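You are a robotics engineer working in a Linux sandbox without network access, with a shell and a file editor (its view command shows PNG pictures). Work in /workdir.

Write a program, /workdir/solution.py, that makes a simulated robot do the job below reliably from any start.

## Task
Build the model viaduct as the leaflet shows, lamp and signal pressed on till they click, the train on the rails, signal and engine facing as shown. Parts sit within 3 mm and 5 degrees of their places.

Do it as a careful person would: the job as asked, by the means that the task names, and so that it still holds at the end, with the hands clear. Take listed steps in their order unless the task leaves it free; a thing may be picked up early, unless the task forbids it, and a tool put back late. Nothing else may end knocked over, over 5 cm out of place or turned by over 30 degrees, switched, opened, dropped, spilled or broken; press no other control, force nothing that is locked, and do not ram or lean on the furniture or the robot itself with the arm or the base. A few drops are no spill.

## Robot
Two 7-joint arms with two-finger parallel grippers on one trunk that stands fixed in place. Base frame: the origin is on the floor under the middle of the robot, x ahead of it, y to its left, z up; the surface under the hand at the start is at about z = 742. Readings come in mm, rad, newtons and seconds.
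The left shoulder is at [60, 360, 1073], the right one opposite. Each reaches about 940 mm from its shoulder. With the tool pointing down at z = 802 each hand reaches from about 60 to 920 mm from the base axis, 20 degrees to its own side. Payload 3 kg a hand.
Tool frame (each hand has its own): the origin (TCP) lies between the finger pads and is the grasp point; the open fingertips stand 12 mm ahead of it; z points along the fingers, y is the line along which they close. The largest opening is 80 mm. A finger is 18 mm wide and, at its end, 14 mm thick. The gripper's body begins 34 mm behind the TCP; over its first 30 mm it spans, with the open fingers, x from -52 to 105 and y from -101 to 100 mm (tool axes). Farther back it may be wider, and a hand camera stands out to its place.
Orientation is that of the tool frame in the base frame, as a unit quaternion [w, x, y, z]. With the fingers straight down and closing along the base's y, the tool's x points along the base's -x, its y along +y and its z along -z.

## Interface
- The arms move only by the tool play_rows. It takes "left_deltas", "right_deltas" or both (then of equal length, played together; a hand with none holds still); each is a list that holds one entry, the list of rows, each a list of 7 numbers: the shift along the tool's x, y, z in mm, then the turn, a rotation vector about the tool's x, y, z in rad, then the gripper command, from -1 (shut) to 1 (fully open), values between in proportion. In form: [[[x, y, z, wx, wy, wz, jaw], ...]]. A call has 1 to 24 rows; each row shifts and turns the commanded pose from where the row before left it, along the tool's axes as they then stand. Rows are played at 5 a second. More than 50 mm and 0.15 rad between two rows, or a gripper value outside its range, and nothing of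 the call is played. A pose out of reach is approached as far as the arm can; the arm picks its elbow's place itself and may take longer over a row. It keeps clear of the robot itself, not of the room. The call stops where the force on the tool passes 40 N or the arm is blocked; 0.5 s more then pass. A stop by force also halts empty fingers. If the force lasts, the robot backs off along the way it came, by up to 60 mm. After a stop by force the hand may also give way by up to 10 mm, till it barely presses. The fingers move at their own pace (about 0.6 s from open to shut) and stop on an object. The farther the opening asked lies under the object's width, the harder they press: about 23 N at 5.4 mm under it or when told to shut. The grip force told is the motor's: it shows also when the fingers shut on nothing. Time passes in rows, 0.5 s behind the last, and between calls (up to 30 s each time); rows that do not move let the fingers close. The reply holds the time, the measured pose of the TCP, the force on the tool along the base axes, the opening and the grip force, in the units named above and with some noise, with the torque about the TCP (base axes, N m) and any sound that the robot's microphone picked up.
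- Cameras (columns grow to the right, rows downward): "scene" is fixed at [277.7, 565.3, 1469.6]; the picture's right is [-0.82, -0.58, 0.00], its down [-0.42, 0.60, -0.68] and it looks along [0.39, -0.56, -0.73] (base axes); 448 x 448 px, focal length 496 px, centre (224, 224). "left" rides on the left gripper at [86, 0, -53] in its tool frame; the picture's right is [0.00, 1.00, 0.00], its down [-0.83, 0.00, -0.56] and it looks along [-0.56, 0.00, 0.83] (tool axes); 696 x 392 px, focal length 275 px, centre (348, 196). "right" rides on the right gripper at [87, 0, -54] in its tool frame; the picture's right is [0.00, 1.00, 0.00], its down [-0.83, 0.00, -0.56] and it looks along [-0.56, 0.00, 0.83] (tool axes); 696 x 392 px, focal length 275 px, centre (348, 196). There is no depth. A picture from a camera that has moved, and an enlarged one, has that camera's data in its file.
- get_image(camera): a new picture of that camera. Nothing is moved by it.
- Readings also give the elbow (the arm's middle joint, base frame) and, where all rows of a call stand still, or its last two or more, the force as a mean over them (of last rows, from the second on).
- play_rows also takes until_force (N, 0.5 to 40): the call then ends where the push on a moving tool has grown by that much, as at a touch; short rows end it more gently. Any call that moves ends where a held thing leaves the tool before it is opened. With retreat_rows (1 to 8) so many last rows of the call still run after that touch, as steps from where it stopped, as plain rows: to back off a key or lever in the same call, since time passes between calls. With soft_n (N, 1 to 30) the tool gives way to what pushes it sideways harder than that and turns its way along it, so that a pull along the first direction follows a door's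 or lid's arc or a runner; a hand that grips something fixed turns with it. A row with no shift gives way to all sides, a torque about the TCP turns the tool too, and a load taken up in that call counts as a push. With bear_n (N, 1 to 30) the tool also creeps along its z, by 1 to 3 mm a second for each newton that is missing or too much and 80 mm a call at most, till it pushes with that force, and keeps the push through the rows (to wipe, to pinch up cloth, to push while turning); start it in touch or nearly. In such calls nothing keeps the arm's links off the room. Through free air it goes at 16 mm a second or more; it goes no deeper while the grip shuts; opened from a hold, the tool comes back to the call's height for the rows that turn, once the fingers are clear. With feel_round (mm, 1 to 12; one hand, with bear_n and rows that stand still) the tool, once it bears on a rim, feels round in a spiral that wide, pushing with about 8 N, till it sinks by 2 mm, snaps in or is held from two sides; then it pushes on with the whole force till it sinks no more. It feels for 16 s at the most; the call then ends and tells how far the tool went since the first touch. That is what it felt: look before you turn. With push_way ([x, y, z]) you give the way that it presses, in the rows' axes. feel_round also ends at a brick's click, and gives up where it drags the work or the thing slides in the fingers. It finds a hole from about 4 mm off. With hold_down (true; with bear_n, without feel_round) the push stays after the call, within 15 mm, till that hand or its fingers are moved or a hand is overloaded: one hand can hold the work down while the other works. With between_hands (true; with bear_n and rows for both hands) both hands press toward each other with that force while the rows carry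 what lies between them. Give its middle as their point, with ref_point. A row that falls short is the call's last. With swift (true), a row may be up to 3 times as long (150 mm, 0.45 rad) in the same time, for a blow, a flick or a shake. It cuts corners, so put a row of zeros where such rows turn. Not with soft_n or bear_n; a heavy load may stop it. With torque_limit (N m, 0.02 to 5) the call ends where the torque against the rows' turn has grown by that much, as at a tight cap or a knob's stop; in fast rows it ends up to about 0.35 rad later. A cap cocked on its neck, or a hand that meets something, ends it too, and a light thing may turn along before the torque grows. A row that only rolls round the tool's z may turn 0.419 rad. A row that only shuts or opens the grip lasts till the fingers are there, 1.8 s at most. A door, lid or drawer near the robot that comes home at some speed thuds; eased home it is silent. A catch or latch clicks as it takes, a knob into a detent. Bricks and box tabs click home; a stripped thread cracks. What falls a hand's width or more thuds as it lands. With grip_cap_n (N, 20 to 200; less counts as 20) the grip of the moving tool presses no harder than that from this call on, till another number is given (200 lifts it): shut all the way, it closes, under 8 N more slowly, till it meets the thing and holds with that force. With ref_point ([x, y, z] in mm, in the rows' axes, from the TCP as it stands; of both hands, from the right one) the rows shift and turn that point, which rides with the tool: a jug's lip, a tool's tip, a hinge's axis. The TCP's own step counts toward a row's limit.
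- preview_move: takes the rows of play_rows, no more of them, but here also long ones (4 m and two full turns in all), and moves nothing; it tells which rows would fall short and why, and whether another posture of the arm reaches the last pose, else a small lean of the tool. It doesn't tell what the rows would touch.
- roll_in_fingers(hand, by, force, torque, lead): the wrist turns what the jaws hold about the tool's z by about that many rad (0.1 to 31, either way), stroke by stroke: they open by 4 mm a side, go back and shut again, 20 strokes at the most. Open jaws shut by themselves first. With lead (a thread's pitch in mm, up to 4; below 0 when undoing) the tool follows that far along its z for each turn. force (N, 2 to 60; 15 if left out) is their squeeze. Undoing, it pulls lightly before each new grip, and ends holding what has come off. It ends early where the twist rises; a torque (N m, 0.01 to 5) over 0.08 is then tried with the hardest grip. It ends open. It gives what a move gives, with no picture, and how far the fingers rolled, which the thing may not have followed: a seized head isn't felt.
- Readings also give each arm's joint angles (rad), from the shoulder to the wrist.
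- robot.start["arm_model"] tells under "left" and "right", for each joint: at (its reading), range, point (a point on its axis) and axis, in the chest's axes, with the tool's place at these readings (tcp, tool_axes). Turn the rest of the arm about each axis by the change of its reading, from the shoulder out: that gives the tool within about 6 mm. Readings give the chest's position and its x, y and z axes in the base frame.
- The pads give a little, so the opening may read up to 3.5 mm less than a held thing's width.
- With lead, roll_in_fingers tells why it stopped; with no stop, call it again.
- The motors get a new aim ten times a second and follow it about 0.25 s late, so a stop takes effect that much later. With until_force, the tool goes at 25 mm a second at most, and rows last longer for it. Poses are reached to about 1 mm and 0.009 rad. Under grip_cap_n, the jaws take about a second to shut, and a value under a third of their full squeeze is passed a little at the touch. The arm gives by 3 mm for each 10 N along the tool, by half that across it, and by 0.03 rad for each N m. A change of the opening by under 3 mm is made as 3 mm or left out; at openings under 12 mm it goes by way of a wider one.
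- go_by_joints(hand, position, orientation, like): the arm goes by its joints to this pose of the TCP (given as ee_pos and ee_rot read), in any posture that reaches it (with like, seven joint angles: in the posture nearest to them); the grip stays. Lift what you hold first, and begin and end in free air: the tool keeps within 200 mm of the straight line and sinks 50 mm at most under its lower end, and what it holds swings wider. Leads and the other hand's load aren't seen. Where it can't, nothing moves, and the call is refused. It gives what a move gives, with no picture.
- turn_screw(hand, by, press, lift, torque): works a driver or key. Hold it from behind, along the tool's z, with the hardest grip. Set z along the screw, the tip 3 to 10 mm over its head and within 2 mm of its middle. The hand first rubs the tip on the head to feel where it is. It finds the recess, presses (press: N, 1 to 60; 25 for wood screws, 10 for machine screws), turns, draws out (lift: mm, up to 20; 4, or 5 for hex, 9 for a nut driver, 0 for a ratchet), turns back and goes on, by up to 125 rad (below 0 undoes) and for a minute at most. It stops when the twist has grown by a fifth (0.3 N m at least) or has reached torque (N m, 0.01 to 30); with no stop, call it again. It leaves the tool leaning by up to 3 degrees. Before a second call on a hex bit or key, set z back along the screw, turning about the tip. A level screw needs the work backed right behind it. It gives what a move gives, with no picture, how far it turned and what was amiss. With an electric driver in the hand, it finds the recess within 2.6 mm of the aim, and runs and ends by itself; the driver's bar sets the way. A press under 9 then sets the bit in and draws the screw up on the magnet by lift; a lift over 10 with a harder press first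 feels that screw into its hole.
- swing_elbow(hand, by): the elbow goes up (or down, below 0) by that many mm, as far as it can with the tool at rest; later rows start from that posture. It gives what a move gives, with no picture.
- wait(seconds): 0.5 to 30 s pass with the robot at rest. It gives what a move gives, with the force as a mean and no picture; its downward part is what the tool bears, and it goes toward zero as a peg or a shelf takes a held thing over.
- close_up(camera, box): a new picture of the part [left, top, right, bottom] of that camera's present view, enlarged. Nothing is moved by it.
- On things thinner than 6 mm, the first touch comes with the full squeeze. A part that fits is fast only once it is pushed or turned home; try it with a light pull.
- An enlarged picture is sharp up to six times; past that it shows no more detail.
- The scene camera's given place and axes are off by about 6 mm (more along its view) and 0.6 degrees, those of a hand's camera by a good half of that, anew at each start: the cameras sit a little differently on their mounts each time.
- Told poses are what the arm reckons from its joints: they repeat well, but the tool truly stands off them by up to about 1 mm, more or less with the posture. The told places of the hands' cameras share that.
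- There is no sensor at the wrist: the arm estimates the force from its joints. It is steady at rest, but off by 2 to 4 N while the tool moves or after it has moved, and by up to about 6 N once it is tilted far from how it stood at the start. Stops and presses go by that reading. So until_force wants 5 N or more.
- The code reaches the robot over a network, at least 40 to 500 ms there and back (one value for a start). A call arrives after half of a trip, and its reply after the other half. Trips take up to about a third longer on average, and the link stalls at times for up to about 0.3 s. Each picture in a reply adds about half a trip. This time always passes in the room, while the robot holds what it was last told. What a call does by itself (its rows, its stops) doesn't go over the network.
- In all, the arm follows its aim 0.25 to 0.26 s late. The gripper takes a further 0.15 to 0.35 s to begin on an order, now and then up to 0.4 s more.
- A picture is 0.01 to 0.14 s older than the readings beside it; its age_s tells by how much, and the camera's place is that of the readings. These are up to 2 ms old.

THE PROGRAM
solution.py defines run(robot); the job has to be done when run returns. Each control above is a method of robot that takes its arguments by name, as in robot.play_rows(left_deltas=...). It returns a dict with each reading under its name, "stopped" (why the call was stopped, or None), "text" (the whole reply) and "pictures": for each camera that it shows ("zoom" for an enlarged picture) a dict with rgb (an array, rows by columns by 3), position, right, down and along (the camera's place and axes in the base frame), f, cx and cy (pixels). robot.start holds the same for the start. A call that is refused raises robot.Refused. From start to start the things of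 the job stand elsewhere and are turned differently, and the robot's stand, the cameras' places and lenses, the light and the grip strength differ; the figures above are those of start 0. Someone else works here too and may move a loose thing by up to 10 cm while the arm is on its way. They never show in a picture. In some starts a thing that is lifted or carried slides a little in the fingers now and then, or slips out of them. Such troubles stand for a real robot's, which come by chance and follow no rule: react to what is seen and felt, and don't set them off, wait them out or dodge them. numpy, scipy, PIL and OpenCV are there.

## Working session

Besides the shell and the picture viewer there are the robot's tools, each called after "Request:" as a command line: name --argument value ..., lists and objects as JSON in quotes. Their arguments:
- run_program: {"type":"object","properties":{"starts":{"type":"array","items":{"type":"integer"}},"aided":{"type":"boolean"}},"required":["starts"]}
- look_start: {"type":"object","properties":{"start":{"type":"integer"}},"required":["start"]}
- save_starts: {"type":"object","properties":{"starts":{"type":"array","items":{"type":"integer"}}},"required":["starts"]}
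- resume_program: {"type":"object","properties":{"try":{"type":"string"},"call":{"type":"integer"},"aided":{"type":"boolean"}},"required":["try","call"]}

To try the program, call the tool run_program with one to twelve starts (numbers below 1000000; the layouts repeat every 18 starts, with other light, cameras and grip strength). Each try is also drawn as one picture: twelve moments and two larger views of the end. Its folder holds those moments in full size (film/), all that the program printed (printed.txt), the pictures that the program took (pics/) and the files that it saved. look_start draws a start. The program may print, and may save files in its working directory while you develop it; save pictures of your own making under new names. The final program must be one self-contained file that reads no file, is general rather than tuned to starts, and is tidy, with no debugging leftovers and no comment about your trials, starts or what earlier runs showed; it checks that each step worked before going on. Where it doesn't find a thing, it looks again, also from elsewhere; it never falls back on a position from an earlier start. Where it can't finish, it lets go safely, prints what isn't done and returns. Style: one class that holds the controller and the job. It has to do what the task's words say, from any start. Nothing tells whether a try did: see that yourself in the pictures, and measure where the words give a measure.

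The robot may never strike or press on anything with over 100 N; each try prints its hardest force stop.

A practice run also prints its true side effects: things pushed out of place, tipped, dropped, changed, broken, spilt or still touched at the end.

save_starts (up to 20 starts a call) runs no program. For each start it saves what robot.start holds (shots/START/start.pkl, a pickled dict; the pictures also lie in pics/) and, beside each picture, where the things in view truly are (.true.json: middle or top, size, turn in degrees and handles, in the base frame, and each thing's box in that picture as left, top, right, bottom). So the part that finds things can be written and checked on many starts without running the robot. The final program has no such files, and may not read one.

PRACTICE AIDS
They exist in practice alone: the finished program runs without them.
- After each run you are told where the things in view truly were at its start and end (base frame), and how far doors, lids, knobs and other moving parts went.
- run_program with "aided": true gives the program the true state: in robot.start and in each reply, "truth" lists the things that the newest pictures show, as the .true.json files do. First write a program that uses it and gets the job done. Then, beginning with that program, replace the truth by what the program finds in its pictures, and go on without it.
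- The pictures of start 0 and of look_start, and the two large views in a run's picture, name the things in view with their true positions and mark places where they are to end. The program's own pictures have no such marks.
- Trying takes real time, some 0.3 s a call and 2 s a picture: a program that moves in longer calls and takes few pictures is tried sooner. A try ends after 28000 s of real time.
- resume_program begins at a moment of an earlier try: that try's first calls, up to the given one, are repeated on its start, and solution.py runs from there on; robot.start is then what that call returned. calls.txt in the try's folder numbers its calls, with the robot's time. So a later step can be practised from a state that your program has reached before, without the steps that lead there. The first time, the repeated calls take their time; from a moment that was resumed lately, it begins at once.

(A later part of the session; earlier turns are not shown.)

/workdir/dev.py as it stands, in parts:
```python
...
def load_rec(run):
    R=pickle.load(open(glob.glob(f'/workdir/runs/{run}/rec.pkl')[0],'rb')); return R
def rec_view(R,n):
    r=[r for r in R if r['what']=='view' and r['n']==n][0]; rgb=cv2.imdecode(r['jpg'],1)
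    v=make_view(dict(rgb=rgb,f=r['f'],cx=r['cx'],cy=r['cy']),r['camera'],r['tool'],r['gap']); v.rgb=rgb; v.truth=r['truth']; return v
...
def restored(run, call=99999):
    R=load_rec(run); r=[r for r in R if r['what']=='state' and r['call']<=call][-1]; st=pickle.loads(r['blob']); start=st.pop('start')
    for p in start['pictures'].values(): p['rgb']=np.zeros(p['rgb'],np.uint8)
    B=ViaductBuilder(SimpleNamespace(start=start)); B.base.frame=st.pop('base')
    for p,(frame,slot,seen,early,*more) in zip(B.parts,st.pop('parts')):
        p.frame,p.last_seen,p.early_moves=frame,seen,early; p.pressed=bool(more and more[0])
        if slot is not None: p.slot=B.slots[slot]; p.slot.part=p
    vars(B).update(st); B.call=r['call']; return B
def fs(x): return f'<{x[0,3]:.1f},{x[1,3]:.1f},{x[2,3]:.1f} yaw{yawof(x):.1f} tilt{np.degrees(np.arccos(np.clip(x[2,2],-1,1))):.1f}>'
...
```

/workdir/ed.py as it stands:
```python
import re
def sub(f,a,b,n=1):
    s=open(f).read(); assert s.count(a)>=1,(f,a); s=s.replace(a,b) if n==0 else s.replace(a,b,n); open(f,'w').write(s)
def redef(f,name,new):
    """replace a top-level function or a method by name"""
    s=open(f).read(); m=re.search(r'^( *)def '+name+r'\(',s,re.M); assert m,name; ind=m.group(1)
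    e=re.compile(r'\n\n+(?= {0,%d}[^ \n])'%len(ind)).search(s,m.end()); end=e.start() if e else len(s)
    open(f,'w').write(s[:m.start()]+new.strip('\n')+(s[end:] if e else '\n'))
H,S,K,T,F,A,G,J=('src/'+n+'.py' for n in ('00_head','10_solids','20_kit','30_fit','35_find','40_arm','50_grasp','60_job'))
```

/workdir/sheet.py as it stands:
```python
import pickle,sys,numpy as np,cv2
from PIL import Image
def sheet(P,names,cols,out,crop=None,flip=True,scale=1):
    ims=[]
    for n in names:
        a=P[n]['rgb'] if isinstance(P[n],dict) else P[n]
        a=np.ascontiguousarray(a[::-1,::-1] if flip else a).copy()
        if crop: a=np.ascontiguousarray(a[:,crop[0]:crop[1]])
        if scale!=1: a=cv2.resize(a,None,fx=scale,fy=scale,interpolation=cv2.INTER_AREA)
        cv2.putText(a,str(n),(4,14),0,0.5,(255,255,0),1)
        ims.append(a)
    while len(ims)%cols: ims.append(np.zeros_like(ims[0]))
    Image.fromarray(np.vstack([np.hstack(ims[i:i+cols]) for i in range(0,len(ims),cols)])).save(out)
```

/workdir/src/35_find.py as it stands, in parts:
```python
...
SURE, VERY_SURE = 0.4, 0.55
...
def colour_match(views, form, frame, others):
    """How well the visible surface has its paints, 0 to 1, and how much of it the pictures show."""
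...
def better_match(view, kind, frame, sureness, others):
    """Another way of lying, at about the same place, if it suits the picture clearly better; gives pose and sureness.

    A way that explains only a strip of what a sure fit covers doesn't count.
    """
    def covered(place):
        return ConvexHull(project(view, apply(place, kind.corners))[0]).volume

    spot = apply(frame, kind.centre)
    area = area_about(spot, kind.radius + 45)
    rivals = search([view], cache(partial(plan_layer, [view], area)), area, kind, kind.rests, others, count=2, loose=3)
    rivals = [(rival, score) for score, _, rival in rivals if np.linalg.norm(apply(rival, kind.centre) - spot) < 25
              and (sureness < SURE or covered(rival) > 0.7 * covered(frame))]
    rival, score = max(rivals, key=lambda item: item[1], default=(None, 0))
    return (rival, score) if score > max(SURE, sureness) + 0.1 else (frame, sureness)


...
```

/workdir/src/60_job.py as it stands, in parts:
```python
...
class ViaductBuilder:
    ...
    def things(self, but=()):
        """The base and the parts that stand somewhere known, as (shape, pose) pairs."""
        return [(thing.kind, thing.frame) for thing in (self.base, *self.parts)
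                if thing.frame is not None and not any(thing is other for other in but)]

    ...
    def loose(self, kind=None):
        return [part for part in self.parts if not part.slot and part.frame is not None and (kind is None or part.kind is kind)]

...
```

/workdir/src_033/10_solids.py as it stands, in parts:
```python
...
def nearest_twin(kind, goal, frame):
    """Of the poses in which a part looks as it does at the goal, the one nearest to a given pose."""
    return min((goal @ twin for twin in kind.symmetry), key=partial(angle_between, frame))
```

```bash
cd /workdir && export OMP_NUM_THREADS=1 OPENBLAS_NUM_THREADS=1 && python - <<'EOF'
from ed import *
sub(F,"    return (rival, score) if score > max(SURE, sureness) + 0.1 else (frame, sureness)","    return (nearest_twin(kind, rival, frame), score) if score > max(SURE, sureness) + 0.1 else (frame, sureness)")
EOF
cat > d60.py <<'EOF'
from dev import *
R=load_rec('034_start62'); B=restored('034_start62',721); v=rec_view(R,122)
r=[r for r in R if r['what']=='loose' and r['n']==122][0]
part=[p for p in B.loose(B.kit['parapet'])][0]
f,s=better_match(v,part.kind,r['frame'],r['sure'],B.things([part])); print(fs(f),s)
print(colour_match([v],part.kind,r['frame'],B.things([part])))
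EOF
python d60.py; grep -v '#D$' src/*.py | awk -F: '{l=$0; sub(/^[^:]*:/,"",l); n=length(l); if(n>120)a++; if(n>125)b++; if(n>130)c++} END{print a,b,c}'; which black autopep8 flake8 pyflakes pylint ruff 2>/dev/null
```

```text
106 65 36Traceback (most recent call last):
  File "/workdir/d60.py", line 2, in <module>
    R=load_rec('034_start62'); B=restored('034_start62',721); v=rec_view(R,122)
                                 ~~~~~~~~^^^^^^^^^^^^^^^^^^^
  File "/workdir/dev.py", line 34, in restored
    B=ViaductBuilder(SimpleNamespace(start=start)); B.base.frame=st.pop('base')
  File "/workdir/src/60_job.py", line 20, in __init__
    self.setbacks = (RuntimeError, ValueError, IndexError, robot.Refused)
                                                           ^^^^^^^^^^^^^
AttributeError: 'types.SimpleNamespace' object has no attribute 'Refused'
```

```bash
cd /workdir && cat src/30_fit.py && sed -n 60,420p src/35_find.py | head -230
```

```text
# ---------------------------------------------------------------- fitting a shape to pictures

def project(view, points):
    """Pixel (array) coordinates of the points, and their depth."""
    local = (points - view.camera[:3, 3]) @ view.camera[:3, :3]
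    depth = np.maximum(local[..., 2], 1e-3)
    return local[..., :2] / depth[..., None] * view.f + view.centre, depth


def in_picture(view, pixels, margin=0):
    size = np.array(view.image.shape[1::-1]) - 1
    return ((pixels > margin) & (pixels < size - margin)).all(-1)


def log_light(rgb):
    return np.log(rgb.astype(np.float32) + 25)


def lookup(image, pixels):
    grid = pixels.reshape(len(pixels), -1, 2).astype(np.float32)
    values = cv2.remap(image, grid, None, cv2.INTER_LINEAR, borderMode=cv2.BORDER_REPLICATE)
    return values.reshape(pixels.shape[:-1] + image.shape[2:])


def unblocked(view, points, bodies):
    """Which points the view sees past the given (shape, pose) pairs and past the hand's own parts."""
    eye = view.camera[:3, 3]
    free = np.ones(len(points), bool)
    rays = unit(points - eye)
    for form, frame in [*bodies, *view.blockers]:
        middle = apply(frame, form.centre) - eye
        near = free & (np.linalg.norm(np.cross(rays, middle), axis=1) < form.radius)
        if near.any():
            back = inverse(frame)
            free[near] = ~hidden(form.planes, apply(back, points[near]), apply(back, eye))
    return free


def trace_edges(view, form, frame, others, reach, width):
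    """Looks across each visible edge piece, 'reach' mm to both sides, for colour steps 'width' mm wide.

    Gives per piece its step strength at evenly spaced offsets, and how a move of the shape shifts it.
    """
    edges = form.edges
    points = apply(frame, edges.points)
    half = edges.half @ frame[:3, :3].T
    ray = unit(points - view.camera[:3, 3])
    facing = np.einsum('nkj,nj->nk', edges.normals, ray @ frame[:3, :3]) < 0
    weight = np.where(facing.all(1), edges.crisp, facing.any(1))
    across = np.cross(half, ray)
    weight = weight * np.minimum(np.linalg.norm(across, axis=1), 2.0)
    pixels, depth = project(view, points)
    keep = np.flatnonzero((weight > 0.1) & in_picture(view, pixels, 4) & (depth > 20))
    keep = keep[unblocked(view, points[keep], [*((member, frame @ place) for member, place in form.members), *others])]
    if len(keep) == 0:
        return None
    points, half, across, pixels = points[keep], half[keep], unit(across[keep]), pixels[keep]
    pixel_size = np.median(depth[keep]) / view.f
    step = max(0.7 * pixel_size, width / 3)
    wide = max(2, round(width / step))
    count = max(4, round(reach / step))
    offsets = np.arange(-count - wide, count + wide + 1) * step
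    along = (project(view, points + half)[0] - pixels)[:, None, None]
    sideways = (project(view, points + across)[0] - pixels)[:, None, None]
    grid = pixels[:, None, None] + offsets[:, None, None] * sideways + np.linspace(-1, 1, 7)[:, None] * along
    profile = log_light(lookup(view.image, grid)).mean(2)
    kernel = np.sin(np.linspace(-np.pi, np.pi, 2 * wide + 3))[1:-1]
    change = ndimage.correlate1d(profile, kernel / kernel.clip(0).sum(), axis=1)[:, wide:-wide]
    brighter = change.mean(2, keepdims=True)
    strength = np.sqrt(brighter[..., 0] ** 2 + 3 * ((change - brighter) ** 2).sum(2))
    lever = points - apply(frame, form.centre)
    return SimpleNamespace(strength=strength, offsets=offsets[wide:-wide], step=step, weight=weight[keep],
                           jacobian=np.hstack([across, np.cross(lever, across)]), index=keep, pixels=pixels)


def trace_all(views, form, frame, others, reach, width):
    traces = [trace_edges(view, form, frame, others, reach, width) for view in views]
    return [trace for trace in traces if trace is not None]


def nearest_steps(trace, expected, spread):
    """Per edge piece the offset of the best colour step near the expected one, and how far to trust it."""
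    s = trace.strength
    peak = (s[:, 1:-1] >= s[:, :-2]) & (s[:, 1:-1] > s[:, 2:])
    bend = np.minimum(s[:, :-2] - 2 * s[:, 1:-1] + s[:, 2:], -1e-6)
    where = trace.offsets[1:-1] + trace.step * (0.5 * (s[:, :-2] - s[:, 2:]) / bend).clip(-0.5, 0.5)
    clear = s[:, 1:-1] ** 2 / (s[:, 1:-1] ** 2 + 0.07 ** 2)
    nearness = 1 / (1 + ((where - expected[:, None]) / spread) ** 2) ** 2
    best = (peak * clear * nearness * s[:, 1:-1] ** 0.3).argmax(1)
    rows = np.arange(len(s))
    return where[rows, best], (peak * clear * nearness)[rows, best]


def slide_to_edges(views, form, frame, others, moves, reach):
    """Tries all combinations of the moves (twists at their largest) and keeps the one that suits the edges best."""
    traces = trace_all(views, form, frame, others, 1.6 * reach, max(0.6, reach / 5))
    if not traces:
        return frame
    twists = np.array(list(product(np.linspace(-1, 1, 15), repeat=len(moves)))) @ moves
    score = 0
    for trace in traces:
        clear = trace.strength / (trace.strength + 0.12)
        clear -= clear.mean(1, keepdims=True)
        column = np.rint((twists @ trace.jacobian.T - trace.offsets[0]) / trace.step).astype(int)
        score = score + clear[np.arange(len(clear)), column.clip(0, clear.shape[1] - 1)] @ trace.weight
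    return twisted(frame, twists[np.argmax(score)], apply(frame, form.centre))


def share_found(form, traces, found):
    """The share of the edges that were found; those of each direction count, so that a few long lines won't do."""
    weight = np.concatenate([trace.weight for trace in traces])
    direction = np.abs(form.edges.half[np.concatenate([trace.index for trace in traces])]).argmax(1)
    amount = np.bincount(direction, weight)
    share = (np.bincount(direction, weight * found) + 2 * np.average(found, weights=weight)) / (amount + 2)
    return np.exp(np.average(np.log(share + 0.01), weights=amount ** 0.35))


def snap_to_edges(views, form, frame, others, stiffness, prior=None, spreads=(1.0, 0.5, 0.25)):
    """Least squares fit of the pose to the edges; 'stiffness' (6 x 6) ties it to the prior pose.

    Gives the pose, the share of the edges that were found, and the information matrix of the fit.
    """
    prior = frame if prior is None else prior
    support, information = 0.0, np.zeros((6, 6))
    for spread in spreads:
        traces = trace_all(views, form, frame, others, 3 * spread, 0.6 * spread)
        if not traces:
            break
        centre = apply(frame, form.centre)
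        drift = np.r_[centre - apply(prior, form.centre), rotation_between(prior, frame)]
        twist = np.zeros(6)
        for _ in range(5):
            information, pull, found = np.zeros((6, 6)), np.zeros(6), []
            for trace in traces:
                noise = max(spread, 1.2 * trace.step)
                where, trust = nearest_steps(trace, trace.jacobian @ twist, noise)
                weighted = trace.jacobian.T * (trust * trace.weight) / (4 * noise ** 2)
                information += weighted @ trace.jacobian
                pull += weighted @ where
                found.append(np.minimum(1, 2.5 * trust))
            twist = np.linalg.solve(information + stiffness, pull - stiffness @ drift)
        frame = twisted(frame, twist, centre)
        support = share_found(form, traces, np.concatenate(found))
    return frame, support, information


def stiffness_of(shifts, degrees, axes=np.eye(3)):
    """Inverse covariance of a pose known to within the given shifts and turns along the given axes."""
    both = np.kron(np.eye(2), axes)
    return both @ np.diag(np.r_[shifts, np.radians(degrees)] ** -2.0) @ both.T


def sureness_of(support, colour, showing=1.0):
    """How sure a fit is, 0 to 1, from the share of its edges that were found, its colours, and how much of it shows."""
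    return support ** 2 * colour ** 0.5 * min(1.0, 0.4 + showing)


def fit_in_hand(view, kind, frame, others, reach):
    """Fits a part that may have slid or swung between the pads by 'reach' mm; gives its pose and how sure that is."""
    axes = view.tool[:3, :3]
    if reach:
        swing = min(reach / kind.radius, 0.3) * axes[:, 1]
        lever = apply(frame, kind.centre) - view.tool[:3, 3]
        moves = np.array([np.r_[reach * axes[:, 0], 0, 0, 0], np.r_[reach * axes[:, 2], 0, 0, 0], np.r_[np.cross(swing, lever), swing]])
        frame = slide_to_edges([view], kind, frame, others, moves, reach)
    stiffness = stiffness_of((3, 1, 3) if reach else (1.5, 1, 0.4), (1, 4, 1), axes)
    if kind.name in POSTS:
        spin = np.r_[0, 0, 0, frame[:3, 2]]
        stiffness = np.linalg.inv(np.linalg.inv(stiffness) + np.radians(3) ** 2 * np.outer(spin, spin))
    frame, support, _ = snap_to_edges([view], kind, frame, others, stiffness)
    return frame, sureness_of(support, *colour_match([view], kind, frame, others))
    return pose(picture['position'], Rotation.from_matrix(axes).as_matrix())


def balanced(image, grey):
    """A picture's colours against the grey mat's, which is sought near the given one; and the mat's colour.

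    In burnt-out spots a channel reads too low: they get at least the warm tint that all the pale paints have.
    """
    colours = tones(cv2.GaussianBlur(log_light(image), (0, 0), 1.0))
    sparse, centre = colours[::4, ::4].reshape(-1, 3), grey
    for share in (0.02, 0.05, 0.1):
        near = sparse[(np.abs(sparse - (grey[0], *centre[1:])) < (0.4, 0.08, 0.07)).all(1)]
        centre = np.median(near, axis=0) if len(near) > share * len(sparse) else grey
    colours -= centre
    burnt = cv2.GaussianBlur((image > 250).astype(np.float32), (0, 0), 1.0)
    colours[..., 1] += burnt[..., 0] * (0.09 - colours[..., 1]).clip(0)
    colours[..., 2] += burnt[..., 1] * 0.1
    return colours, centre


def make_view(picture, camera, tool, gap, grey=MAT_COLOUR):
    """A hand's picture made ready for use: with its colours balanced and the fingers masked."""
    image = np.ascontiguousarray(picture['rgb'], np.uint8)
    colours, grey = balanced(image, grey)
    view = SimpleNamespace(image=image, colours=packed(colours), grey=grey, camera=camera, tool=tool, f=picture['f'],
                           centre=np.array([picture['cx'], picture['cy']]) - 0.5,
                           blockers=[(fingers(round(gap), 1.0), tool)], mask=np.full(image.shape[:2], 255, np.uint8))
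    return masked(view, view.blockers)


def masked(view, bodies):
    """The view without the pixels that the (shape, pose) pairs cover."""
    mask = view.mask.copy()
    for form, frame in bodies:
        for s in form.solids:
            outline = cv2.convexHull(project(view, apply(frame, s.points))[0].clip(-2e4, 2e4).astype(np.int32))
            cv2.fillConvexPoly(mask, outline, 0)
    return SimpleNamespace(**{**vars(view), 'mask': mask})


def plan_layer(views, area, z):
    """The pictures laid on the level plane at height z over area (x0, y0, x1, y1), in cells, rows along x.

    Gives the mean colour, the mean direction of edges (as cosine and sine of twice their normal's angle)
    and the number of pictures that show each cell.
    """
    rows, columns = int((area[2] - area[0]) / CELL), int((area[3] - area[1]) / CELL)
    colours, edges = np.zeros((rows, columns, 3), np.float32), np.zeros((rows, columns, 2), np.float32)
    count = np.zeros((rows, columns, 1), np.float32)
    fine = CELL / 2
    for view in views:
        origin = np.array([area[0] - fine / 2, area[1] - fine / 2, z]) - view.camera[:3, 3]
        lens = np.array([[view.f, 0, view.centre[0]], [0, view.f, view.centre[1]], [0, 0, 1]])
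        warp = lens @ view.camera[:3, :3].T @ np.column_stack([fine * Y, fine * X, origin])
        flat, seen = (cv2.warpPerspective(image, warp, (2 * columns, 2 * rows), flags=cv2.INTER_LINEAR | cv2.WARP_INVERSE_MAP)
                      for image in (view.colours, view.mask))
        seen = cv2.erode((seen == 255).astype(np.uint8), np.ones((5, 5), np.uint8))
        left, top, width, height = cv2.boundingRect(seen[::2, ::2].copy())
        if width == 0:
            continue
        cells, crop = np.s_[top:top + height, left:left + width], np.s_[2 * top:2 * (top + height), 2 * left:2 * (left + width)]
        flat = cv2.GaussianBlur(unpacked(flat[crop]), (0, 0), 0.7)
        dx, dy = (cv2.Sobel(flat, cv2.CV_32F, a, b, scale=0.25) for a, b in ((0, 1), (1, 0)))
        xx, xy, yy = (np.einsum('ijk,ijk->ij', a, b) for a, b in ((dx, dx), (dx, dy), (dy, dy)))
        direction = np.dstack([xx - yy, 2 * xy]) / (xx + yy + 0.14 ** 2)[..., None]
        weight = seen[crop][::2, ::2, None]
        colours[cells] += weight * flat[::2, ::2]
        edges[cells] += weight * cv2.GaussianBlur(direction, (0, 0), 1.1)[::2, ::2]
        count[cells] += weight
    return colours / np.maximum(count, 1), edges / np.maximum(count, 1), count[..., 0]


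def look_from_above(kind, rest):
    """A few surface points with their paint, and edge points with their direction, that show from above."""
    back = inverse(rest)
    eye = apply(back, 5000 * Z)
    up = back[:3, 2]
    faces, edges = kind.faces, kind.edges
    spots = np.flatnonzero((faces.normals @ up > 0.5) & (faces.points @ up + rest[2, 3] < 100))
    for slant in (X, -X, Y, -Y):
        spots = spots[~hidden(kind.planes, faces.points[spots], apply(back, 5000 * Z + 1200 * slant))]
    tops = (edges.normals @ up > 0.2).sum(1)
    flat = np.abs(unit(edges.half) @ up) < 0.9
    lines = np.flatnonzero(flat & ((tops == 1) | (tops == 2) & (edges.crisp == 1)) & (edges.points @ up + rest[2, 3] < 100))
    lines = lines[~hidden(kind.planes, edges.points[lines], eye)]
    random = np.random.default_rng(0)
    spots = random.permutation(spots)[:40]
    length = np.linalg.norm(edges.half[lines], axis=1)
    lines = random.choice(lines, min(len(lines), 70), replace=False, p=length / length.sum())
    points, along = edges.points[lines], edges.half[lines]
    if kind.name == 'track' and rest[2, 2] > 0.9:
        points, along = np.vstack([points[:40], SLEEPERS]), np.vstack([along[:40], [Y] * len(SLEEPERS)])
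    along = along @ rest[:3, :3].T
    return (apply(rest, faces.points[spots]), in_daylight(faces.paints[spots], faces.normals[spots] @ up),
            apply(rest, points), np.arctan2(along[:, 1], along[:, 0]) + np.pi / 2)


def likely_poses(layer, area, kind, rest, level, taken, count, depth):
    """The best matches (score, pose), seen from above, of a kind lying in one way on a top at height 'level'.

    Where its two ends differ, each third of the headings has its own best matches, so that both ways round are kept.
    """
    spots, paints, lines, normals = look_from_above(kind, rest)
    reach = np.linalg.norm(np.vstack([spots, lines])[:, :2], axis=1).max()
    pad = int(reach / CELL) + 2
    maps = {}

    def padded(z, paint):
        key = (4 * round((level + z) / 4), paint)
        if key not in maps:
            colours, edges, seen = layer(key[0])
            image = edges if paint is None else np.where(seen > 0, likeness(colours, paint), 0.5)[..., None]
            maps[key] = np.pad(image.transpose(2, 0, 1), ((0, 0), (pad, pad), (pad, pad))).astype(np.float32)
        return maps[key]

    rows, columns = layer(4 * round(level / 4))[2].shape
    reversible = any(angle_between(pose(rotation=turn(Z, 180)) @ rest, rest @ twin) < 20 for twin in kind.symmetry)
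    sectors, span = (1, 180) if reversible else (3, 360)
    best, best_yaw = np.zeros((2, sectors, rows, columns), np.float32)
    for yaw in np.arange(0, span - 0.1, 90 / int(np.clip(0.55 * reach, 9, 90))):
        rotation, sector = turn(Z, yaw)[:2, :2] / CELL, int(sectors * yaw / span)
        colour, edge = np.zeros((2, rows, columns), np.float32)
        for (i, j), z, paint in zip(np.rint(spots[:, :2] @ rotation.T).astype(int) + pad, spots[:, 2], paints):
            colour += padded(z, paint)[0, i:i + rows, j:j + columns]
        for (i, j), z, angle in zip(np.rint(lines[:, :2] @ rotation.T).astype(int) + pad, lines[:, 2], 2 * (normals + np.radians(yaw))):
            cosine, sine = padded(z, None)[:, i:i + rows, j:j + columns]
            edge += cv2.addWeighted(cosine, np.cos(angle), sine, np.sin(angle), 0)
        score = edge * colour ** 2
        best_yaw[sector, score > best[sector]] = yaw
        np.maximum(best[sector], score, out=best[sector])
    peaks = np.argwhere((best == ndimage.maximum_filter(best, (1, 9, 9))) & (best > 0))
    peaks = peaks[np.argsort(-best[tuple(peaks.T)])][:10 * count * sectors]
    matches = ((best[s, i, j] / len(lines) / len(spots) ** 2,
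                pose((area[0] + CELL * i, area[1] + CELL * j, level), turn(Z, best_yaw[s, i, j])) @ rest) for s, i, j in peaks)
    return list(islice((match for match in matches if not overlaps(kind, match[1], taken, depth)), count * sectors))


def overlaps(kind, frame, bodies, depth=2.5):
    """Whether the shape reaches into any of the (shape, pose) pairs."""
    points = apply(frame, kind.faces.points[:250])
    middle = apply(frame, kind.centre)
    for form, place in bodies:
        if np.linalg.norm(apply(place, form.centre) - middle) < form.radius + kind.radius:
            local = apply(inverse(place), points)
            if (clearance(form.planes, local).min(1) < 0).mean() > 0.04 * depth or clearance(form.planes, local).min() < -depth:
                return True
    return False


def colour_match(views, form, frame, others):
    """How well the visible surface has its paints, 0 to 1, and how much of it the pictures show."""
    pick = slice(1200)
    points, normals = apply(frame, form.faces.points[pick]), form.faces.normals[pick] @ frame[:3, :3].T
    paints = in_daylight(form.faces.paints[pick], normals[:, 2])
    suits, showing = {}, 0.0
    for view in views:
        pixels = project(view, points)[0]
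        seen = (unit(view.camera[:3, 3] - points) * normals).sum(1) > 0.25
        seen[seen] = ~hidden(form.planes, form.faces.points[pick][seen], apply(inverse(frame), view.camera[:3, 3]))
        possible = seen.sum()
        seen &= in_picture(view, pixels, 2)
        seen[seen] = unblocked(view, points[seen], others)
        showing = max(showing, seen.sum() / max(possible, 1))
        for paint in set(paints[seen]):
            chosen = seen & (paints == paint)
            shade = 0.3 * (1 - normals[chosen, 2].clip(0))
            shadow = (1 - np.linalg.norm(points[chosen] - view.tool[:3, 3], axis=1) / 200).clip(0)
            suits.setdefault(paint, []).extend(likeness(unpacked(lookup(view.colours, pixels[chosen])), paint, shade, shadow))
    if not suits:
        return 0.0, 0.0
    means = [np.log(np.mean(values) + 0.03) for values in suits.values()]
    return np.exp(np.average(means, weights=[len(values) ** 0.5 for values in suits.values()])), showing


def level_moves(form, reach):
    return np.array([[reach, 0, 0, 0, 0, 0], [0, reach, 0, 0, 0, 0], [0, 0, 0, 0, 0, min(reach / form.radius, 0.2)]])


def settle(views, kind, frame, others, reach=4.0, loose=1.0):
    """Fits a thing that rests on a top to the pictures; gives its pose and how sure that is, 0 to 1.

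    'loose' scales how far its height and lean may give, though it can't be sunk in the table.
    In being sure, each picture is allowed a small error of its own.
    """
    start = slide_to_edges(views, kind, frame, others, level_moves(kind, reach), reach)
    lean = loose * (1.5 if kind.radius < 70 else 0.6)
    stiffness = stiffness_of((reach, reach, 0.7 * loose), (lean, lean, 1.25 * reach))
    frame, support, _ = snap_to_edges(views, kind, start, others, stiffness, spreads=(1.5, 0.8, 0.4))
    possible = np.exp(-(min(0, height_over_table(kind, frame) + 3.5) / 4) ** 2)
    if len(views) < 2:
        return frame, possible * sureness_of(support, *colour_match(views, kind, frame, others))
    verdicts = []
    for view in views:
        own, support, _ = snap_to_edges([view], kind, frame, others, stiffness_of((1, 1, 0.5), (0.5, 0.5, 1)), spreads=(0.8, 0.4))
        verdicts.append((support, *colour_match([view], kind, own, others)))
    supports, colours, showing = np.array(verdicts).T
    return frame, possible * np.average(sureness_of(supports, colours, showing.max()), weights=showing ** 2 + 1e-6)


def settle_lengthwise(views, kind, frame, others, loose=1.0):
    """As settle, but a long part, whose ends tell little, is tried at several places along its length."""
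    frame, sureness = settle(views, kind, frame, others, loose=loose)
    shifts = (-24, -16, -8, 8, 16, 24) if kind.radius > 70 and sureness > 0.15 else ()
    tries = [settle(views, kind, frame @ pose(shift * X), others, loose=loose) for shift in shifts]
    best = max(tries, key=lambda item: item[1], default=(frame, sureness))
    return best if best[1] > sureness + 0.1 else (frame, sureness)


def best_views(views, point, count=3):
    """The pictures that show a point largest and nearest to their middle."""
    def worth(view):
        pixel, depth = project(view, point)
        edge = min(*pixel, *(np.array(view.image.shape[1::-1]) - pixel))
        return min(edge * depth / view.f, 40) * view.f / depth
    return sorted((view for view in views if worth(view) > 0), key=worth, reverse=True)[:count]


def right_way_round(views, kind, frame):
    """Of a nearly symmetric part's two headings, the one in which its marks show."""
    if kind.name not in MARKS:
        return frame
    paint, marks = MARKS[kind.name]

    def marked(heading):
        total = 0.0
        for view in views:
            pixels = project(view, apply(heading, marks))[0]
            total += likeness(unpacked(lookup(view.colours, pixels)), paint) @ in_picture(view, pixels)
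        return total
    return max((frame, frame @ pose(rotation=turn(Z, 180))), key=marked)
```

```bash
cd /workdir && export OMP_NUM_THREADS=1 OPENBLAS_NUM_THREADS=1 && sed -i 's/ViaductBuilder(SimpleNamespace(start=start))/ViaductBuilder(SimpleNamespace(start=start,Refused=KeyError))/' dev.py && python d60.py; sed -n 290,420p src/35_find.py; cat src/40_arm.py; sed -n 120,340p src/50_grasp.py
```

```text
<585.7,-42.2,746.1 yaw-73.8 tilt88.2> 0.5018391583310486
(0.8509125936642745, 1.0)


def right_way_up(views, kind, frame, others):
    """The track's plain underside fits wherever the track does, so it lies the right way up if its rails show at all."""
    if kind.name == 'track' and frame[2, 2] < -0.9:
        upright, sureness = settle(views, kind, frame @ pose(kind.high[2] * Z, turn(X, 180)), others)
        if sureness > 0.3:
            return upright
    return frame


def find_mat(layer, area):
    """The grey mat's near, right, far and left edge."""
    colours, _, seen = layer(TABLE_Z)
    grey = np.where(seen > 0, likeness(colours, 'mat') - likeness(colours, 'wood') - likeness(colours, 'baize') - 0.1, 0)
    cover = cv2.matchTemplate(grey.astype(np.float32), np.ones((MAT_SIZE / CELL).astype(int), np.float32), cv2.TM_CCORR)
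    corner = area[:2] + CELL * (np.array(np.unravel_index(cover.argmax(), cover.shape)) - 0.5)
    return np.r_[corner, corner + MAT_SIZE]


def find_leaflets(layer, area, mat):
    """Points all over the leaflets, which stand behind the mats and lean back: the viaduct's and the neighbour's."""
    colours, _, seen = layer(TABLE_Z)
    (top, first), (bottom, last) = ((np.array([[mat[2] + 8, mat[1]], [mat[2] + 20, mat[3]]]) - area[:2]) / CELL).astype(int).clip(0)
    strip = np.s_[top:bottom, first:last]
    covered = np.where(seen[strip] > 0, 1 - likeness(colours[strip], 'wood') + likeness(colours[strip], 'paper'), 1).mean(0)
    right = area[1] + CELL * (first + np.convolve(covered, np.ones(int(LEAFLET_WIDTH / CELL)), 'valid').argmax())
    ys = np.r_[np.arange(right - 12, right + LEAFLET_WIDTH + 16, 8), np.arange(mat[1] - 420, mat[1] - 32, 8)]
    return np.array([(mat[2] + 4 + 0.57 * height, y, TABLE_Z + height) for y in ys for height in range(0, 275, 10)])


def find_strangers(views, known, mat):
    """Points over whatever stands on the neighbour's green mat, to the right of the grey one."""
    area = (mat[0] + 8, mat[1] - 200, mat[2] - 8, mat[1] - 30)
    colours, _, seen = plan_layer([masked(view, known) for view in views], area, TABLE_Z)
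    strange = ndimage.binary_opening((likeness(colours, 'baize') < 0.15) & (seen > 0), iterations=4)
    spots = area[:2] + 3 * CELL * np.argwhere(ndimage.binary_dilation(strange)[::3, ::3])
    return np.array([(x, y, TABLE_Z + height) for x, y in spots for height in (10, 25, 38)]).reshape(-1, 3)


def refined(views, kind, guess, known, loose):
    """The match, as (sureness, kind, pose), that a guess leads to, in a list: an empty one if a known thing is there."""
    near = best_views(views, apply(guess, kind.centre))
    frame, sureness = settle(near, kind, guess, known, loose=loose)
    if loose > 1:
        frame, sureness = settle(near, kind, frame, known, 3, loose)
    if overlaps(kind, frame, known, 2.5 + loose / 4):
        return []
    frame = right_way_round(best_views(views, frame[:3, 3], 8), kind, frame)
    return [(sureness, kind, right_way_up(near, kind, frame, known))]


def search(views, layer, area, kind, rests, known, level=TABLE_Z, count=4, loose=1.0):
    """Fair matches of a kind within the area and clear of the known things, as (sureness, kind, pose)."""
    guesses, wanted = [], (18 if kind.radius < 40 else 8) * count // (1 + len(rests) // 2)
    for rest in rests:
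        for score, frame in likely_poses(layer, area, kind, rest, level, known, max(3, wanted), 1.5 + loose):
            colour, showing = colour_match(best_views(views, apply(frame, kind.centre)), kind, frame, known)
            guesses.append((colour * min(1.0, 0.4 + showing) * score ** 0.5, frame))
    guesses.sort(key=lambda item: -item[0])
    return [match for _, guess in guesses[:2 * count + len(rests) - 1] for match in refined(views, kind, guess, known, loose)]


def area_about(spot, reach):
    return (*(spot[:2] - reach), *(spot[:2] + reach))


def search_closely(views, kind, spot, known, hint=None):
    """The best match, as (sureness, pose), of a kind that lies or leans near a spot, on the table or on known things."""
    area = area_about(spot, kind.radius + 45)
    layer = cache(partial(plan_layer, views, area))
    skins = [apply(frame, form.skin) for form, frame in known]
    beneath = [skin[np.linalg.norm(skin[:, :2] - spot[:2], axis=1) < 25, 2] for skin in skins]
    tops = sorted({TABLE_Z + 8 * round((heights.max() - TABLE_Z) / 8) for heights in beneath if len(heights)})
    found = [] if hint is None else refined(views, kind, hint, known, 3)
    for level, rests in product([TABLE_Z, *tops[-3:]], (kind.rests, kind.leanings)):
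        found += search(views, layer, area, kind, rests, known, level, 2, loose=5)
    best = 0.0, None
    for sureness, _, frame in found:
        resting = max(frame[2, :3] @ (rest @ twin)[2, :3] for rest in kind.rests for twin in kind.symmetry) > 0.99
        if not resting or height_over_table(kind, frame) > 4:
            sureness -= 0.05 if gap_between(kind, frame, np.vstack(skins), 6) < 5 else 0.2
        if sureness > best[0]:
            best = sureness, frame
    return best


def better_match(view, kind, frame, sureness, others):
    """Another way of lying, at about the same place, if it suits the picture clearly better; gives pose and sureness.

    A way that explains only a strip of what a sure fit covers doesn't count.
    """
    def covered(place):
        return ConvexHull(project(view, apply(place, kind.corners))[0]).volume

    spot = apply(frame, kind.centre)
    area = area_about(spot, kind.radius + 45)
    rivals = search([view], cache(partial(plan_layer, [view], area)), area, kind, kind.rests, others, count=2, loose=3)
    rivals = [(rival, score) for score, _, rival in rivals if np.linalg.norm(apply(rival, kind.centre) - spot) < 25
              and (sureness < SURE or covered(rival) > 0.7 * covered(frame))]
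    rival, score = max(rivals, key=lambda item: item[1], default=(None, 0))
    return (nearest_twin(kind, rival, frame), score) if score > max(SURE, sureness) + 0.1 else (frame, sureness)


def sight_base(view, kind, frame, reaches):
    """The base's pose as one picture shows it and the weight (root of the information) of that; None if unclear."""
    if in_picture(view, project(view, apply(frame, kind.edges.points))[0], 10).mean() < 0.4:
        return None
    for reach in reaches:
        frame = slide_to_edges([view], kind, frame, [], np.hstack([view.camera[:3, :3].T * reach, np.zeros((3, 3))]), reach)
        frame = slide_to_edges([view], kind, frame, [], level_moves(kind, reach / 2), reach / 2)
    frame, support, information = snap_to_edges([view], kind, frame, [], stiffness_of((5, 5, 5), (1, 1, 1)), spreads=(2, 1, 0.5, 0.25))
    spread = np.linalg.inv(information + stiffness_of((5, 5, 5), (1, 1, 1))) + np.linalg.inv(stiffness_of((0.3, 0.3, 0.3), (0.06, 0.06, 0.06)))
    return (frame, np.linalg.cholesky(np.linalg.inv(spread)).T) if support > 0.5 else None


def calibrate(views, kind, frame, reaches):
    """How a camera truly sits on its mount, from pictures of the base: the correction, the base's pose, the misfit."""
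    sightings = [(view.camera, *sighting) for view in views if (sighting := sight_base(view, kind, frame, reaches))]
    if len(sightings) < 3:
        return pose(), frame, np.inf

    def poses_of(unknowns):
        return twisted(pose(), unknowns[:6], np.zeros(3)), pose((*unknowns[6:8], TABLE_Z), turn(Z, unknowns[8]))

    def misfit(unknowns):
        mount, base = poses_of(unknowns)
        misses = [unknowns[:6] / (5, 5, 5, 0.01, 0.01, 0.01)]
        for camera, seen, weight in sightings:
            seen = camera @ mount @ inverse(camera) @ seen
            misses.append(weight @ np.r_[apply(seen, kind.centre) - apply(base, kind.centre), rotation_between(base, seen)])
# ---------------------------------------------------------------- the arm's reach

def make_arm(model, chest):
    """The joints of one arm in the base frame, at the readings that the robot gives with them."""
    return SimpleNamespace(at=np.array(model['at']), limits=np.array(model['range']),
                           points=apply(chest, model['point']), axes=unit(np.array(model['axis']) @ chest[:3, :3].T),
                           tool=chest @ pose(model['tcp'], np.array(model['tool_axes']).T))


def forward(arm, angles):
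    """Joint points, joint axes and the tool's position and axes for rows of joint angles."""
    rotation = np.tile(np.eye(3), (len(angles), 1, 1))
    shift = np.zeros((len(angles), 3))
    points, axes = [], []
    for point, axis, change in zip(arm.points, arm.axes, (angles - arm.at).T):
        points.append(rotation @ point + shift)
        axes.append(rotation @ axis)
        cross = np.cross(np.eye(3), axis)
        change = change[:, None, None]
        rotation = rotation @ (np.eye(3) + np.sin(change) * cross + (1 - np.cos(change)) * (cross @ cross))
        shift = points[-1] - rotation @ point
    return np.stack(points, 1), np.stack(axes, 1), rotation @ arm.tool[:3, 3] + shift, rotation @ arm.tool[:3, :3]


def solve_arm(arm, tools):
    """Elbow-up joint angles for tool poses, and the room (rad) left to the joint limits: below zero out of reach."""
    tools = np.asarray(tools)
    low, high = arm.limits.T.copy()
    low[3] = STRETCHED_ELBOW
    angles = np.tile(ELBOW_UP, (len(tools), 1))
    wrist = tools[:, :3, 3] - 200 * tools[:, :3, 2] - arm.points[0]
    own = forward(arm, angles[:1])[2][0] - arm.points[0]
    angles[:, 0] += (np.arctan2(wrist[:, 1], wrist[:, 0]) - np.arctan2(own[1], own[0])) * np.sign(arm.axes[0, 2])
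    for step in range(30):
        points, axes, position, rotation = forward(arm, angles)
        lean = np.cross(rotation[:, :, 2], tools[:, :3, 2])
        error = np.hstack([(tools[:, :3, 3] - position) / 300, lean])
        tilting = axes - rotation[:, None, :, 2] * (axes @ rotation[:, :, 2:])
        jacobian = np.concatenate([np.cross(axes, position[:, None] - points) / 300, tilting], 2)[:, :6]
        ease = -angles[:, :6] * [0, 0, 0.4, 0, 0.03, 0] * (step < 22)
        error -= np.einsum('nji,nj->ni', jacobian, ease)
        gram = jacobian.transpose(0, 2, 1) @ jacobian + 0.003 * np.eye(6)
        change = ease + (jacobian @ np.linalg.solve(gram, error[..., None]))[..., 0]
        angles[:, :6] = (angles[:, :6] + change.clip(-0.4, 0.4)).clip(low[:6], high[:6])
    points, axes, position, rotation = forward(arm, angles)
    sine = (np.cross(rotation[:, :, 0], tools[:, :3, 0]) * axes[:, 6]).sum(1)
    middle = (low[6] + high[6]) / 2
    roll = angles[:, 6] + np.arctan2(sine, (rotation[:, :, 0] * tools[:, :3, 0]).sum(1))
    angles[:, 6] = (roll - middle + np.pi) % (2 * np.pi) - np.pi + middle
    miss = np.linalg.norm(tools[:, :3, 3] - position, axis=1) + 100 * np.linalg.norm(
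        tools[:, :3, 2] - rotation[:, :, 2], axis=1)
    room = np.minimum(angles - low, high - angles).min(1)
    return angles, np.where(miss < 2, room, -1.0), points


        cost += 4 * (1 - gap / ample) ** 2
    return cost


def share_hidden(tree, lens, points):
    """The share of the points that a cloud, given as a search tree, hides from a lens."""
    rays = lens + np.linspace(0, 0.8, 28)[:, None, None] * (points - lens)
    return np.isfinite(tree.query(rays, distance_upper_bound=2.8)[0]).any(0).mean()


def tools_for(frame, grasps):
    return frame @ np.array([grasp.frame for grasp in grasps]).reshape(-1, 4, 4)


def posture_costs(kind, frame, grasps):
    """What it costs, per grasp, that the hand leans and comes near the table; infinite where that goes too far."""
    tools = tools_for(frame, grasps)
    lean = np.degrees(np.arccos((-tools[:, 2, 2]).clip(-1, 1)))
    sunk = min(0, height_over_table(kind, frame))
    headroom = height_over_table(HAND_BODY, tools) - sunk
    fair = (lean < 68) & (np.abs(tools[:, 2, 1]) < MOST_ROLL) & (headroom > 3.5)
    for i in np.flatnonzero(fair):
        fair[i] = height_over_table(fingers(grasps[i].opening), tools[i]) - sunk > 0.3
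    return np.where(fair, (lean / 25) ** 2 + 4 * (1 - headroom / 15).clip(0) ** 2, np.inf)


def reach_costs(arm, tools):
    """What it costs that the arm nears its limits or twists its forearm, at tool poses or just above; infinite out of reach."""
    angles, room, joints = solve_arm(arm, np.concatenate([tools, tools + 50 * np.outer([0, 0, 1, 0], [0, 0, 0, 1])]))
    room = np.where(joints[:, 5, 0] > 270, room, -1).reshape(2, -1).min(0)
    twist = np.abs(angles[:, 4]).reshape(2, -1).max(0)
    return np.where(room > 0.06, 3 * (1 - room / 0.35).clip(0) ** 2 + 12 * (twist - 1.1).clip(0) ** 2, np.inf)


def grasp_costs(arms, kind, frame, grasps, cloud, seating=False):
    """The cost, per hand and grasp, of taking or leaving a part at a pose; infinite where that can't be done.

    For seating a part the camera also has to see it from just above that pose.
    """
    tools = tools_for(frame, grasps)
    costs = np.tile(posture_costs(kind, frame, grasps), (len(arms), 1))
    fair = np.isfinite(costs[0])
    if not fair.any():
        return costs
    costs[:, fair] += [reach_costs(arm, tools[fair]) for arm in arms]
    cloud = cloud[np.linalg.norm(cloud - frame[:3, 3], axis=1) < 330 + kind.radius]
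    tree = cKDTree(cloud) if seating else None
    skin = apply(shifted(frame, 12 * Z), kind.faces.points[::len(kind.faces.points) // 24])
    cloud = np.vstack([cloud, apply(frame, kind.skin)])
    for i in np.flatnonzero(np.isfinite(costs).any(0)):
        costs[:, i] += crowding(tools[i], grasps[i].opening, cloud)
        if seating and np.isfinite(costs[:, i]).any():
            costs[:, i] += 12 * share_hidden(tree, apply(tools[i], LENS) + 12 * Z, skin) ** 2
    return costs


def seating_cost(kind, grasp):
    """What it costs to seat a part with a grasp: the train and the posts are best held with the jaws across the viaduct."""
    across = grasp.frame[1, 1] ** 2
    if kind.name in POSTS:
        return 7 * (1 - across) if grasp.from_top else np.inf
    return np.inf if kind.name in TRAIN and across < 0.9 else 0


def stages_at(spot, kind, frame, cloud):
    """The poses in which a part, which now has the given pose, could be left at a spot."""
    if kind.name in POSTS:
        middle = apply(frame, kind.centre)
        rests = [kind.rests[0], shifted(frame, -np.r_[middle[:2], TABLE_Z + height_over_table(kind, frame)])][:1 + (frame[2, 2] < 0.7)]
    else:
        rests = ways_to_lie(kind)
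    stages = [pose(spot, turn(Z, heading)) @ rest for rest in rests for heading in range(0, 360, 30)]
    return [stage for stage in stages if gap_between(kind, stage, cloud, 20) >= 20 and apply(stage, kind.corners)[:, 0].min() > 330]


def part_way(start, end, share, spin=0):
    """The pose at a share of the straight way between two, with so many more full rolls of the tool on all of it."""
    rotation = Rotation.from_rotvec(share * rotation_between(start, end)).as_matrix()
    return pose(start[:3, 3] + share * (end[:3, 3] - start[:3, 3]), rotation @ start[:3, :3] @ turn(Z, share * 360 * spin))


def turn_on_way(start, end, spin):
    rotation = rotation_between(start, end)
    roll = 2 * np.pi * spin * unit(start[:3, 2] + end[:3, 2])
    return np.linalg.norm(rotation + roll) + 2 * abs(spin) * np.linalg.norm(np.cross(rotation, start[:3, 2]))


def line(start, end, step=40.0, spin=0):
    """Poses, a row apart, from one pose to another; the first and the last row are gentler."""
    count = int(max(np.linalg.norm(end[:3, 3] - start[:3, 3]) / step, turn_on_way(start, end, spin) / 0.135)) + 1
    shares = np.cumsum([0.4, *[1] * count, 0.4] if count > 1 else [1])
    return [part_way(start, end, share, spin) for share in shares / shares[-1]]


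def followable(arm, poses):
    """Whether the arm can go through the poses without meeting a joint's limit."""
    angles, room, _ = solve_arm(arm, poses)
    return room.min() > 0.02 and np.abs(np.diff(angles[:, 6])).max(initial=0) < 1


def keeps_clear(carried, tools, cloud, margin, height=0):
    """Whether the (shape, pose in the tool) pairs keep a margin from the cloud and a height over the table."""
    return all(height_over_table(form, tool @ place) > max(margin, height) and gap_between(form, tool @ place, cloud, margin) >= margin
               for tool in tools for form, place in carried)


def at_height(frame, z):
    return shifted(frame, (z - frame[2, 3]) * Z)


def way_over(arm, start, end, carried, cloud, floor, step):
    """Poses that lead up, across and down, as low as what is carried keeps clear; across above 'floor' if possible."""
    for (margin, height), z in product(((18, floor), (18, 0), (6, 0)), range(int(min(start[2, 3], end[2, 3])), 1130, 15)):
        first, last = (at_height(frame, max(z, frame[2, 3])) for frame in (start, end))
        for spin in (0, 1, -1) if keeps_clear(carried, (first, last), cloud, margin, height) else ():
            across = line(first, last, 20, spin)
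            if followable(arm, [start, first, *across, end]):
                if keeps_clear(carried, across, cloud, margin, height):
                    legs = [(start, first, 0), (first, last, spin), (last, end, 0)]
                    return [tool for a, b, rolls in legs if not np.allclose(a, b) for tool in line(a, b, step, rolls)]
                break
    return None


def relief_of(cloud):
    """The height of whatever stands within about 10 mm of each 5 mm cell, the cells counted from RELIEF_CORNER."""
    relief = np.full((280, 360), TABLE_Z)
    np.maximum.at(relief, tuple(np.rint((cloud[:, :2] - RELIEF_CORNER) / 5).astype(int).clip(0, (279, 359)).T), cloud[:, 2])
    return ndimage.maximum_filter(relief, 5)


def touching_heights(relief, skin, spots):
    """The height of the tool, over each of the spots, at which points that lie about it as given touch the relief."""
    cells, which = np.unique(np.rint(skin[:, :2] / 5).astype(int) @ (relief.shape[1], 1), return_inverse=True)
    lowest = np.full(len(cells), np.inf)
    np.minimum.at(lowest, which, skin[:, 2])
    under = np.rint((spots - RELIEF_CORNER) / 5).astype(int) @ (relief.shape[1], 1)
    return (relief.take(under[..., None] + cells, mode='clip') - lowest).max(-1)


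def best_bends(arm, start, end, spin, skin, relief, mat):
    """Two spots, between which the tool turns, for a way that passes over little and keeps off the table's edges."""
    ends = np.array([start[:2, 3], end[:2, 3]])
    low, high = ends.min(0) - 200, ends.max(0) + 200
    grid = np.stack(np.meshgrid(*map(np.arange, low, high, (10, 10)), indexing='ij'), -1)
    angle = turn_on_way(start, end, spin)
    lifts = np.array([touching_heights(relief, skin @ part_way(start, end, share, spin)[:3, :3].T, grid)
                      for share in np.linspace(0, 1, 2 + int(angle / 0.3))])
    edge = (grid[..., 1] - mat[3] + 130).clip(0) + (np.maximum(mat[0] - 130, 390) - grid[..., 0]).clip(0)
    risks = lifts - lifts.min((1, 2), keepdims=True) + 20 + edge / 2

    def leg(a, b, turned):
        total = 0
        for share, stage in zip(np.linspace(0, 1, 30), np.linspace(*turned, 30)):
            i, j = np.moveaxis(((a + share * (b - a) - low) / 10 + 0.5).astype(int), -1, 0)
            total = total + risks[round(stage * (len(risks) - 1)), i, j]
        return total * np.maximum(np.linalg.norm(b - a, axis=-1), 130 * angle * np.ptp(turned))

    spots = np.vstack([ends, grid[1:-1:3, 1:-1:3].reshape(-1, 2)])
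    first, last = (spots[np.isfinite(reach_costs(arm, np.array([pose((*spot, frame[2, 3]), frame[:3, :3]) for spot in spots])))
                         | (np.arange(len(spots)) == own)] for own, frame in enumerate((start, end)))
    total = leg(ends[0], first, (0, 0))[:, None] + leg(first[:, None], last, (0, 1)) + leg(last, ends[1], (1, 1))
    i, j = np.unravel_index(total.argmin(), total.shape)
    return first[i], last[j]


def low_way(arm, start, end, skin, cloud, mat, room):
    """Poses that carry points of the tool round things rather than over them, 'room' mm above what lies beneath."""
    spin = next((spin for spin in (0, 1, -1) if np.abs(np.diff(solve_arm(arm, [start, *line(start, end, 40, spin)])[0][:, 6])).max() < 1), 0)
    relief = relief_of(cloud)
    bends = [pose((*spot, 0), frame[:3, :3]) for spot, frame in zip(best_bends(arm, start, end, spin, skin, relief, mat), (start, end))]
    stops = [at_height(start, 0), *bends, at_height(end, 0)]
    way = stops[:1] + [tool for a, b, rolls in zip(stops, stops[1:], (0, spin, 0)) if not np.allclose(a, b) for tool in line(a, b, 20, rolls)]
    needs = room + np.array([touching_heights(relief, skin @ tool[:3, :3].T, tool[:2, 3]) for tool in way])
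    needs = ndimage.maximum_filter1d(needs, 3)
    needs[[0, -1]] = np.maximum(needs[[0, -1]], (start[2, 3], end[2, 3]))
    rows = np.arange(len(way))
    way = [at_height(tool, z) for tool, z in zip(way, (needs - 22 * np.abs(rows[:, None] - rows)).max(1))]
    return [*line(start, way[0], 22), *way[1:], *line(way[-1], end, 22)]


def hands_apart(a, b, margin):
    """Whether the hands keep a margin from each other in two grasps of one part, and on their ways to and from them."""
    return all(gap_between(form, near.frame @ pose(-back * Z), apply(far.frame, hand_skin(far.opening)), margin) >= margin
               for back in (0, 30) for near, far in ((a, b), (b, a)) for form in (HAND_BODY, fingers(near.opening)))


def varied(grasps, costs):
    """The cheapest grasp, as (cost, grasp), of each place along the part, lean along it, and side of the camera."""
    best = {}
    for i in np.argsort(-costs):
        frame = grasps[i].frame
        if np.isfinite(costs[i]):
            best[round(frame[0, 3] / 10), round(4 * frame[0, 2]), frame[0, 0] > 0] = costs[i], grasps[i]
    return list(best.values())


def meeting_pose(arms, kind, grasps, cloud):
    """A pose of a part before the robot in which the left and the right hand can hold it with the given grasps."""
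    wrists = [-grasp.frame[:3, 2] for grasp in grasps]
    half = np.degrees(np.arccos(np.clip(wrists[0] @ wrists[1], -1, 1))) / 2
    if not 3 < half < 87:
        return None
    rotation = Rotation.align_vectors([turn(X, -half) @ Z, turn(X, half) @ Z], wrists)[0].as_matrix()
    middle = (grasps[0].frame[:3, 3] + grasps[1].frame[:3, 3]) / 2
    frames = np.array([pose((x, 0, TABLE_Z + height), turn(Y, -tilt) @ rotation) @ pose(-middle)
                       for height in range(60, 300, 40) for x in (460, 520, 580) for tilt in (0, 25, 50)])
    costs = frames[:, 2, 3] / 40 + sum(reach_costs(arm, frames @ grasp.frame @ pose(-back * Z))
                                       for arm, grasp in zip(arms, grasps) for back in (0, 60))
    carried = [(kind, pose()), *((form, grasp.frame) for grasp in grasps for form in (HAND_BODY, fingers(grasp.opening)))]
    return next((frames[i] for i in np.argsort(costs) if np.isfinite(costs[i]) and keeps_clear(carried, [frames[i]], cloud, 20)), None)


def looking_at(point, heading, slant, distance, mount):
    """The tool pose whose camera looks at a point along a heading, 'slant' degrees off straight down."""
    axes = turn(Z, heading) @ turn(Y, -slant) @ np.column_stack([Y, X, -Z])
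    return pose(point - distance * axes[:, 2], axes) @ inverse(mount)
```

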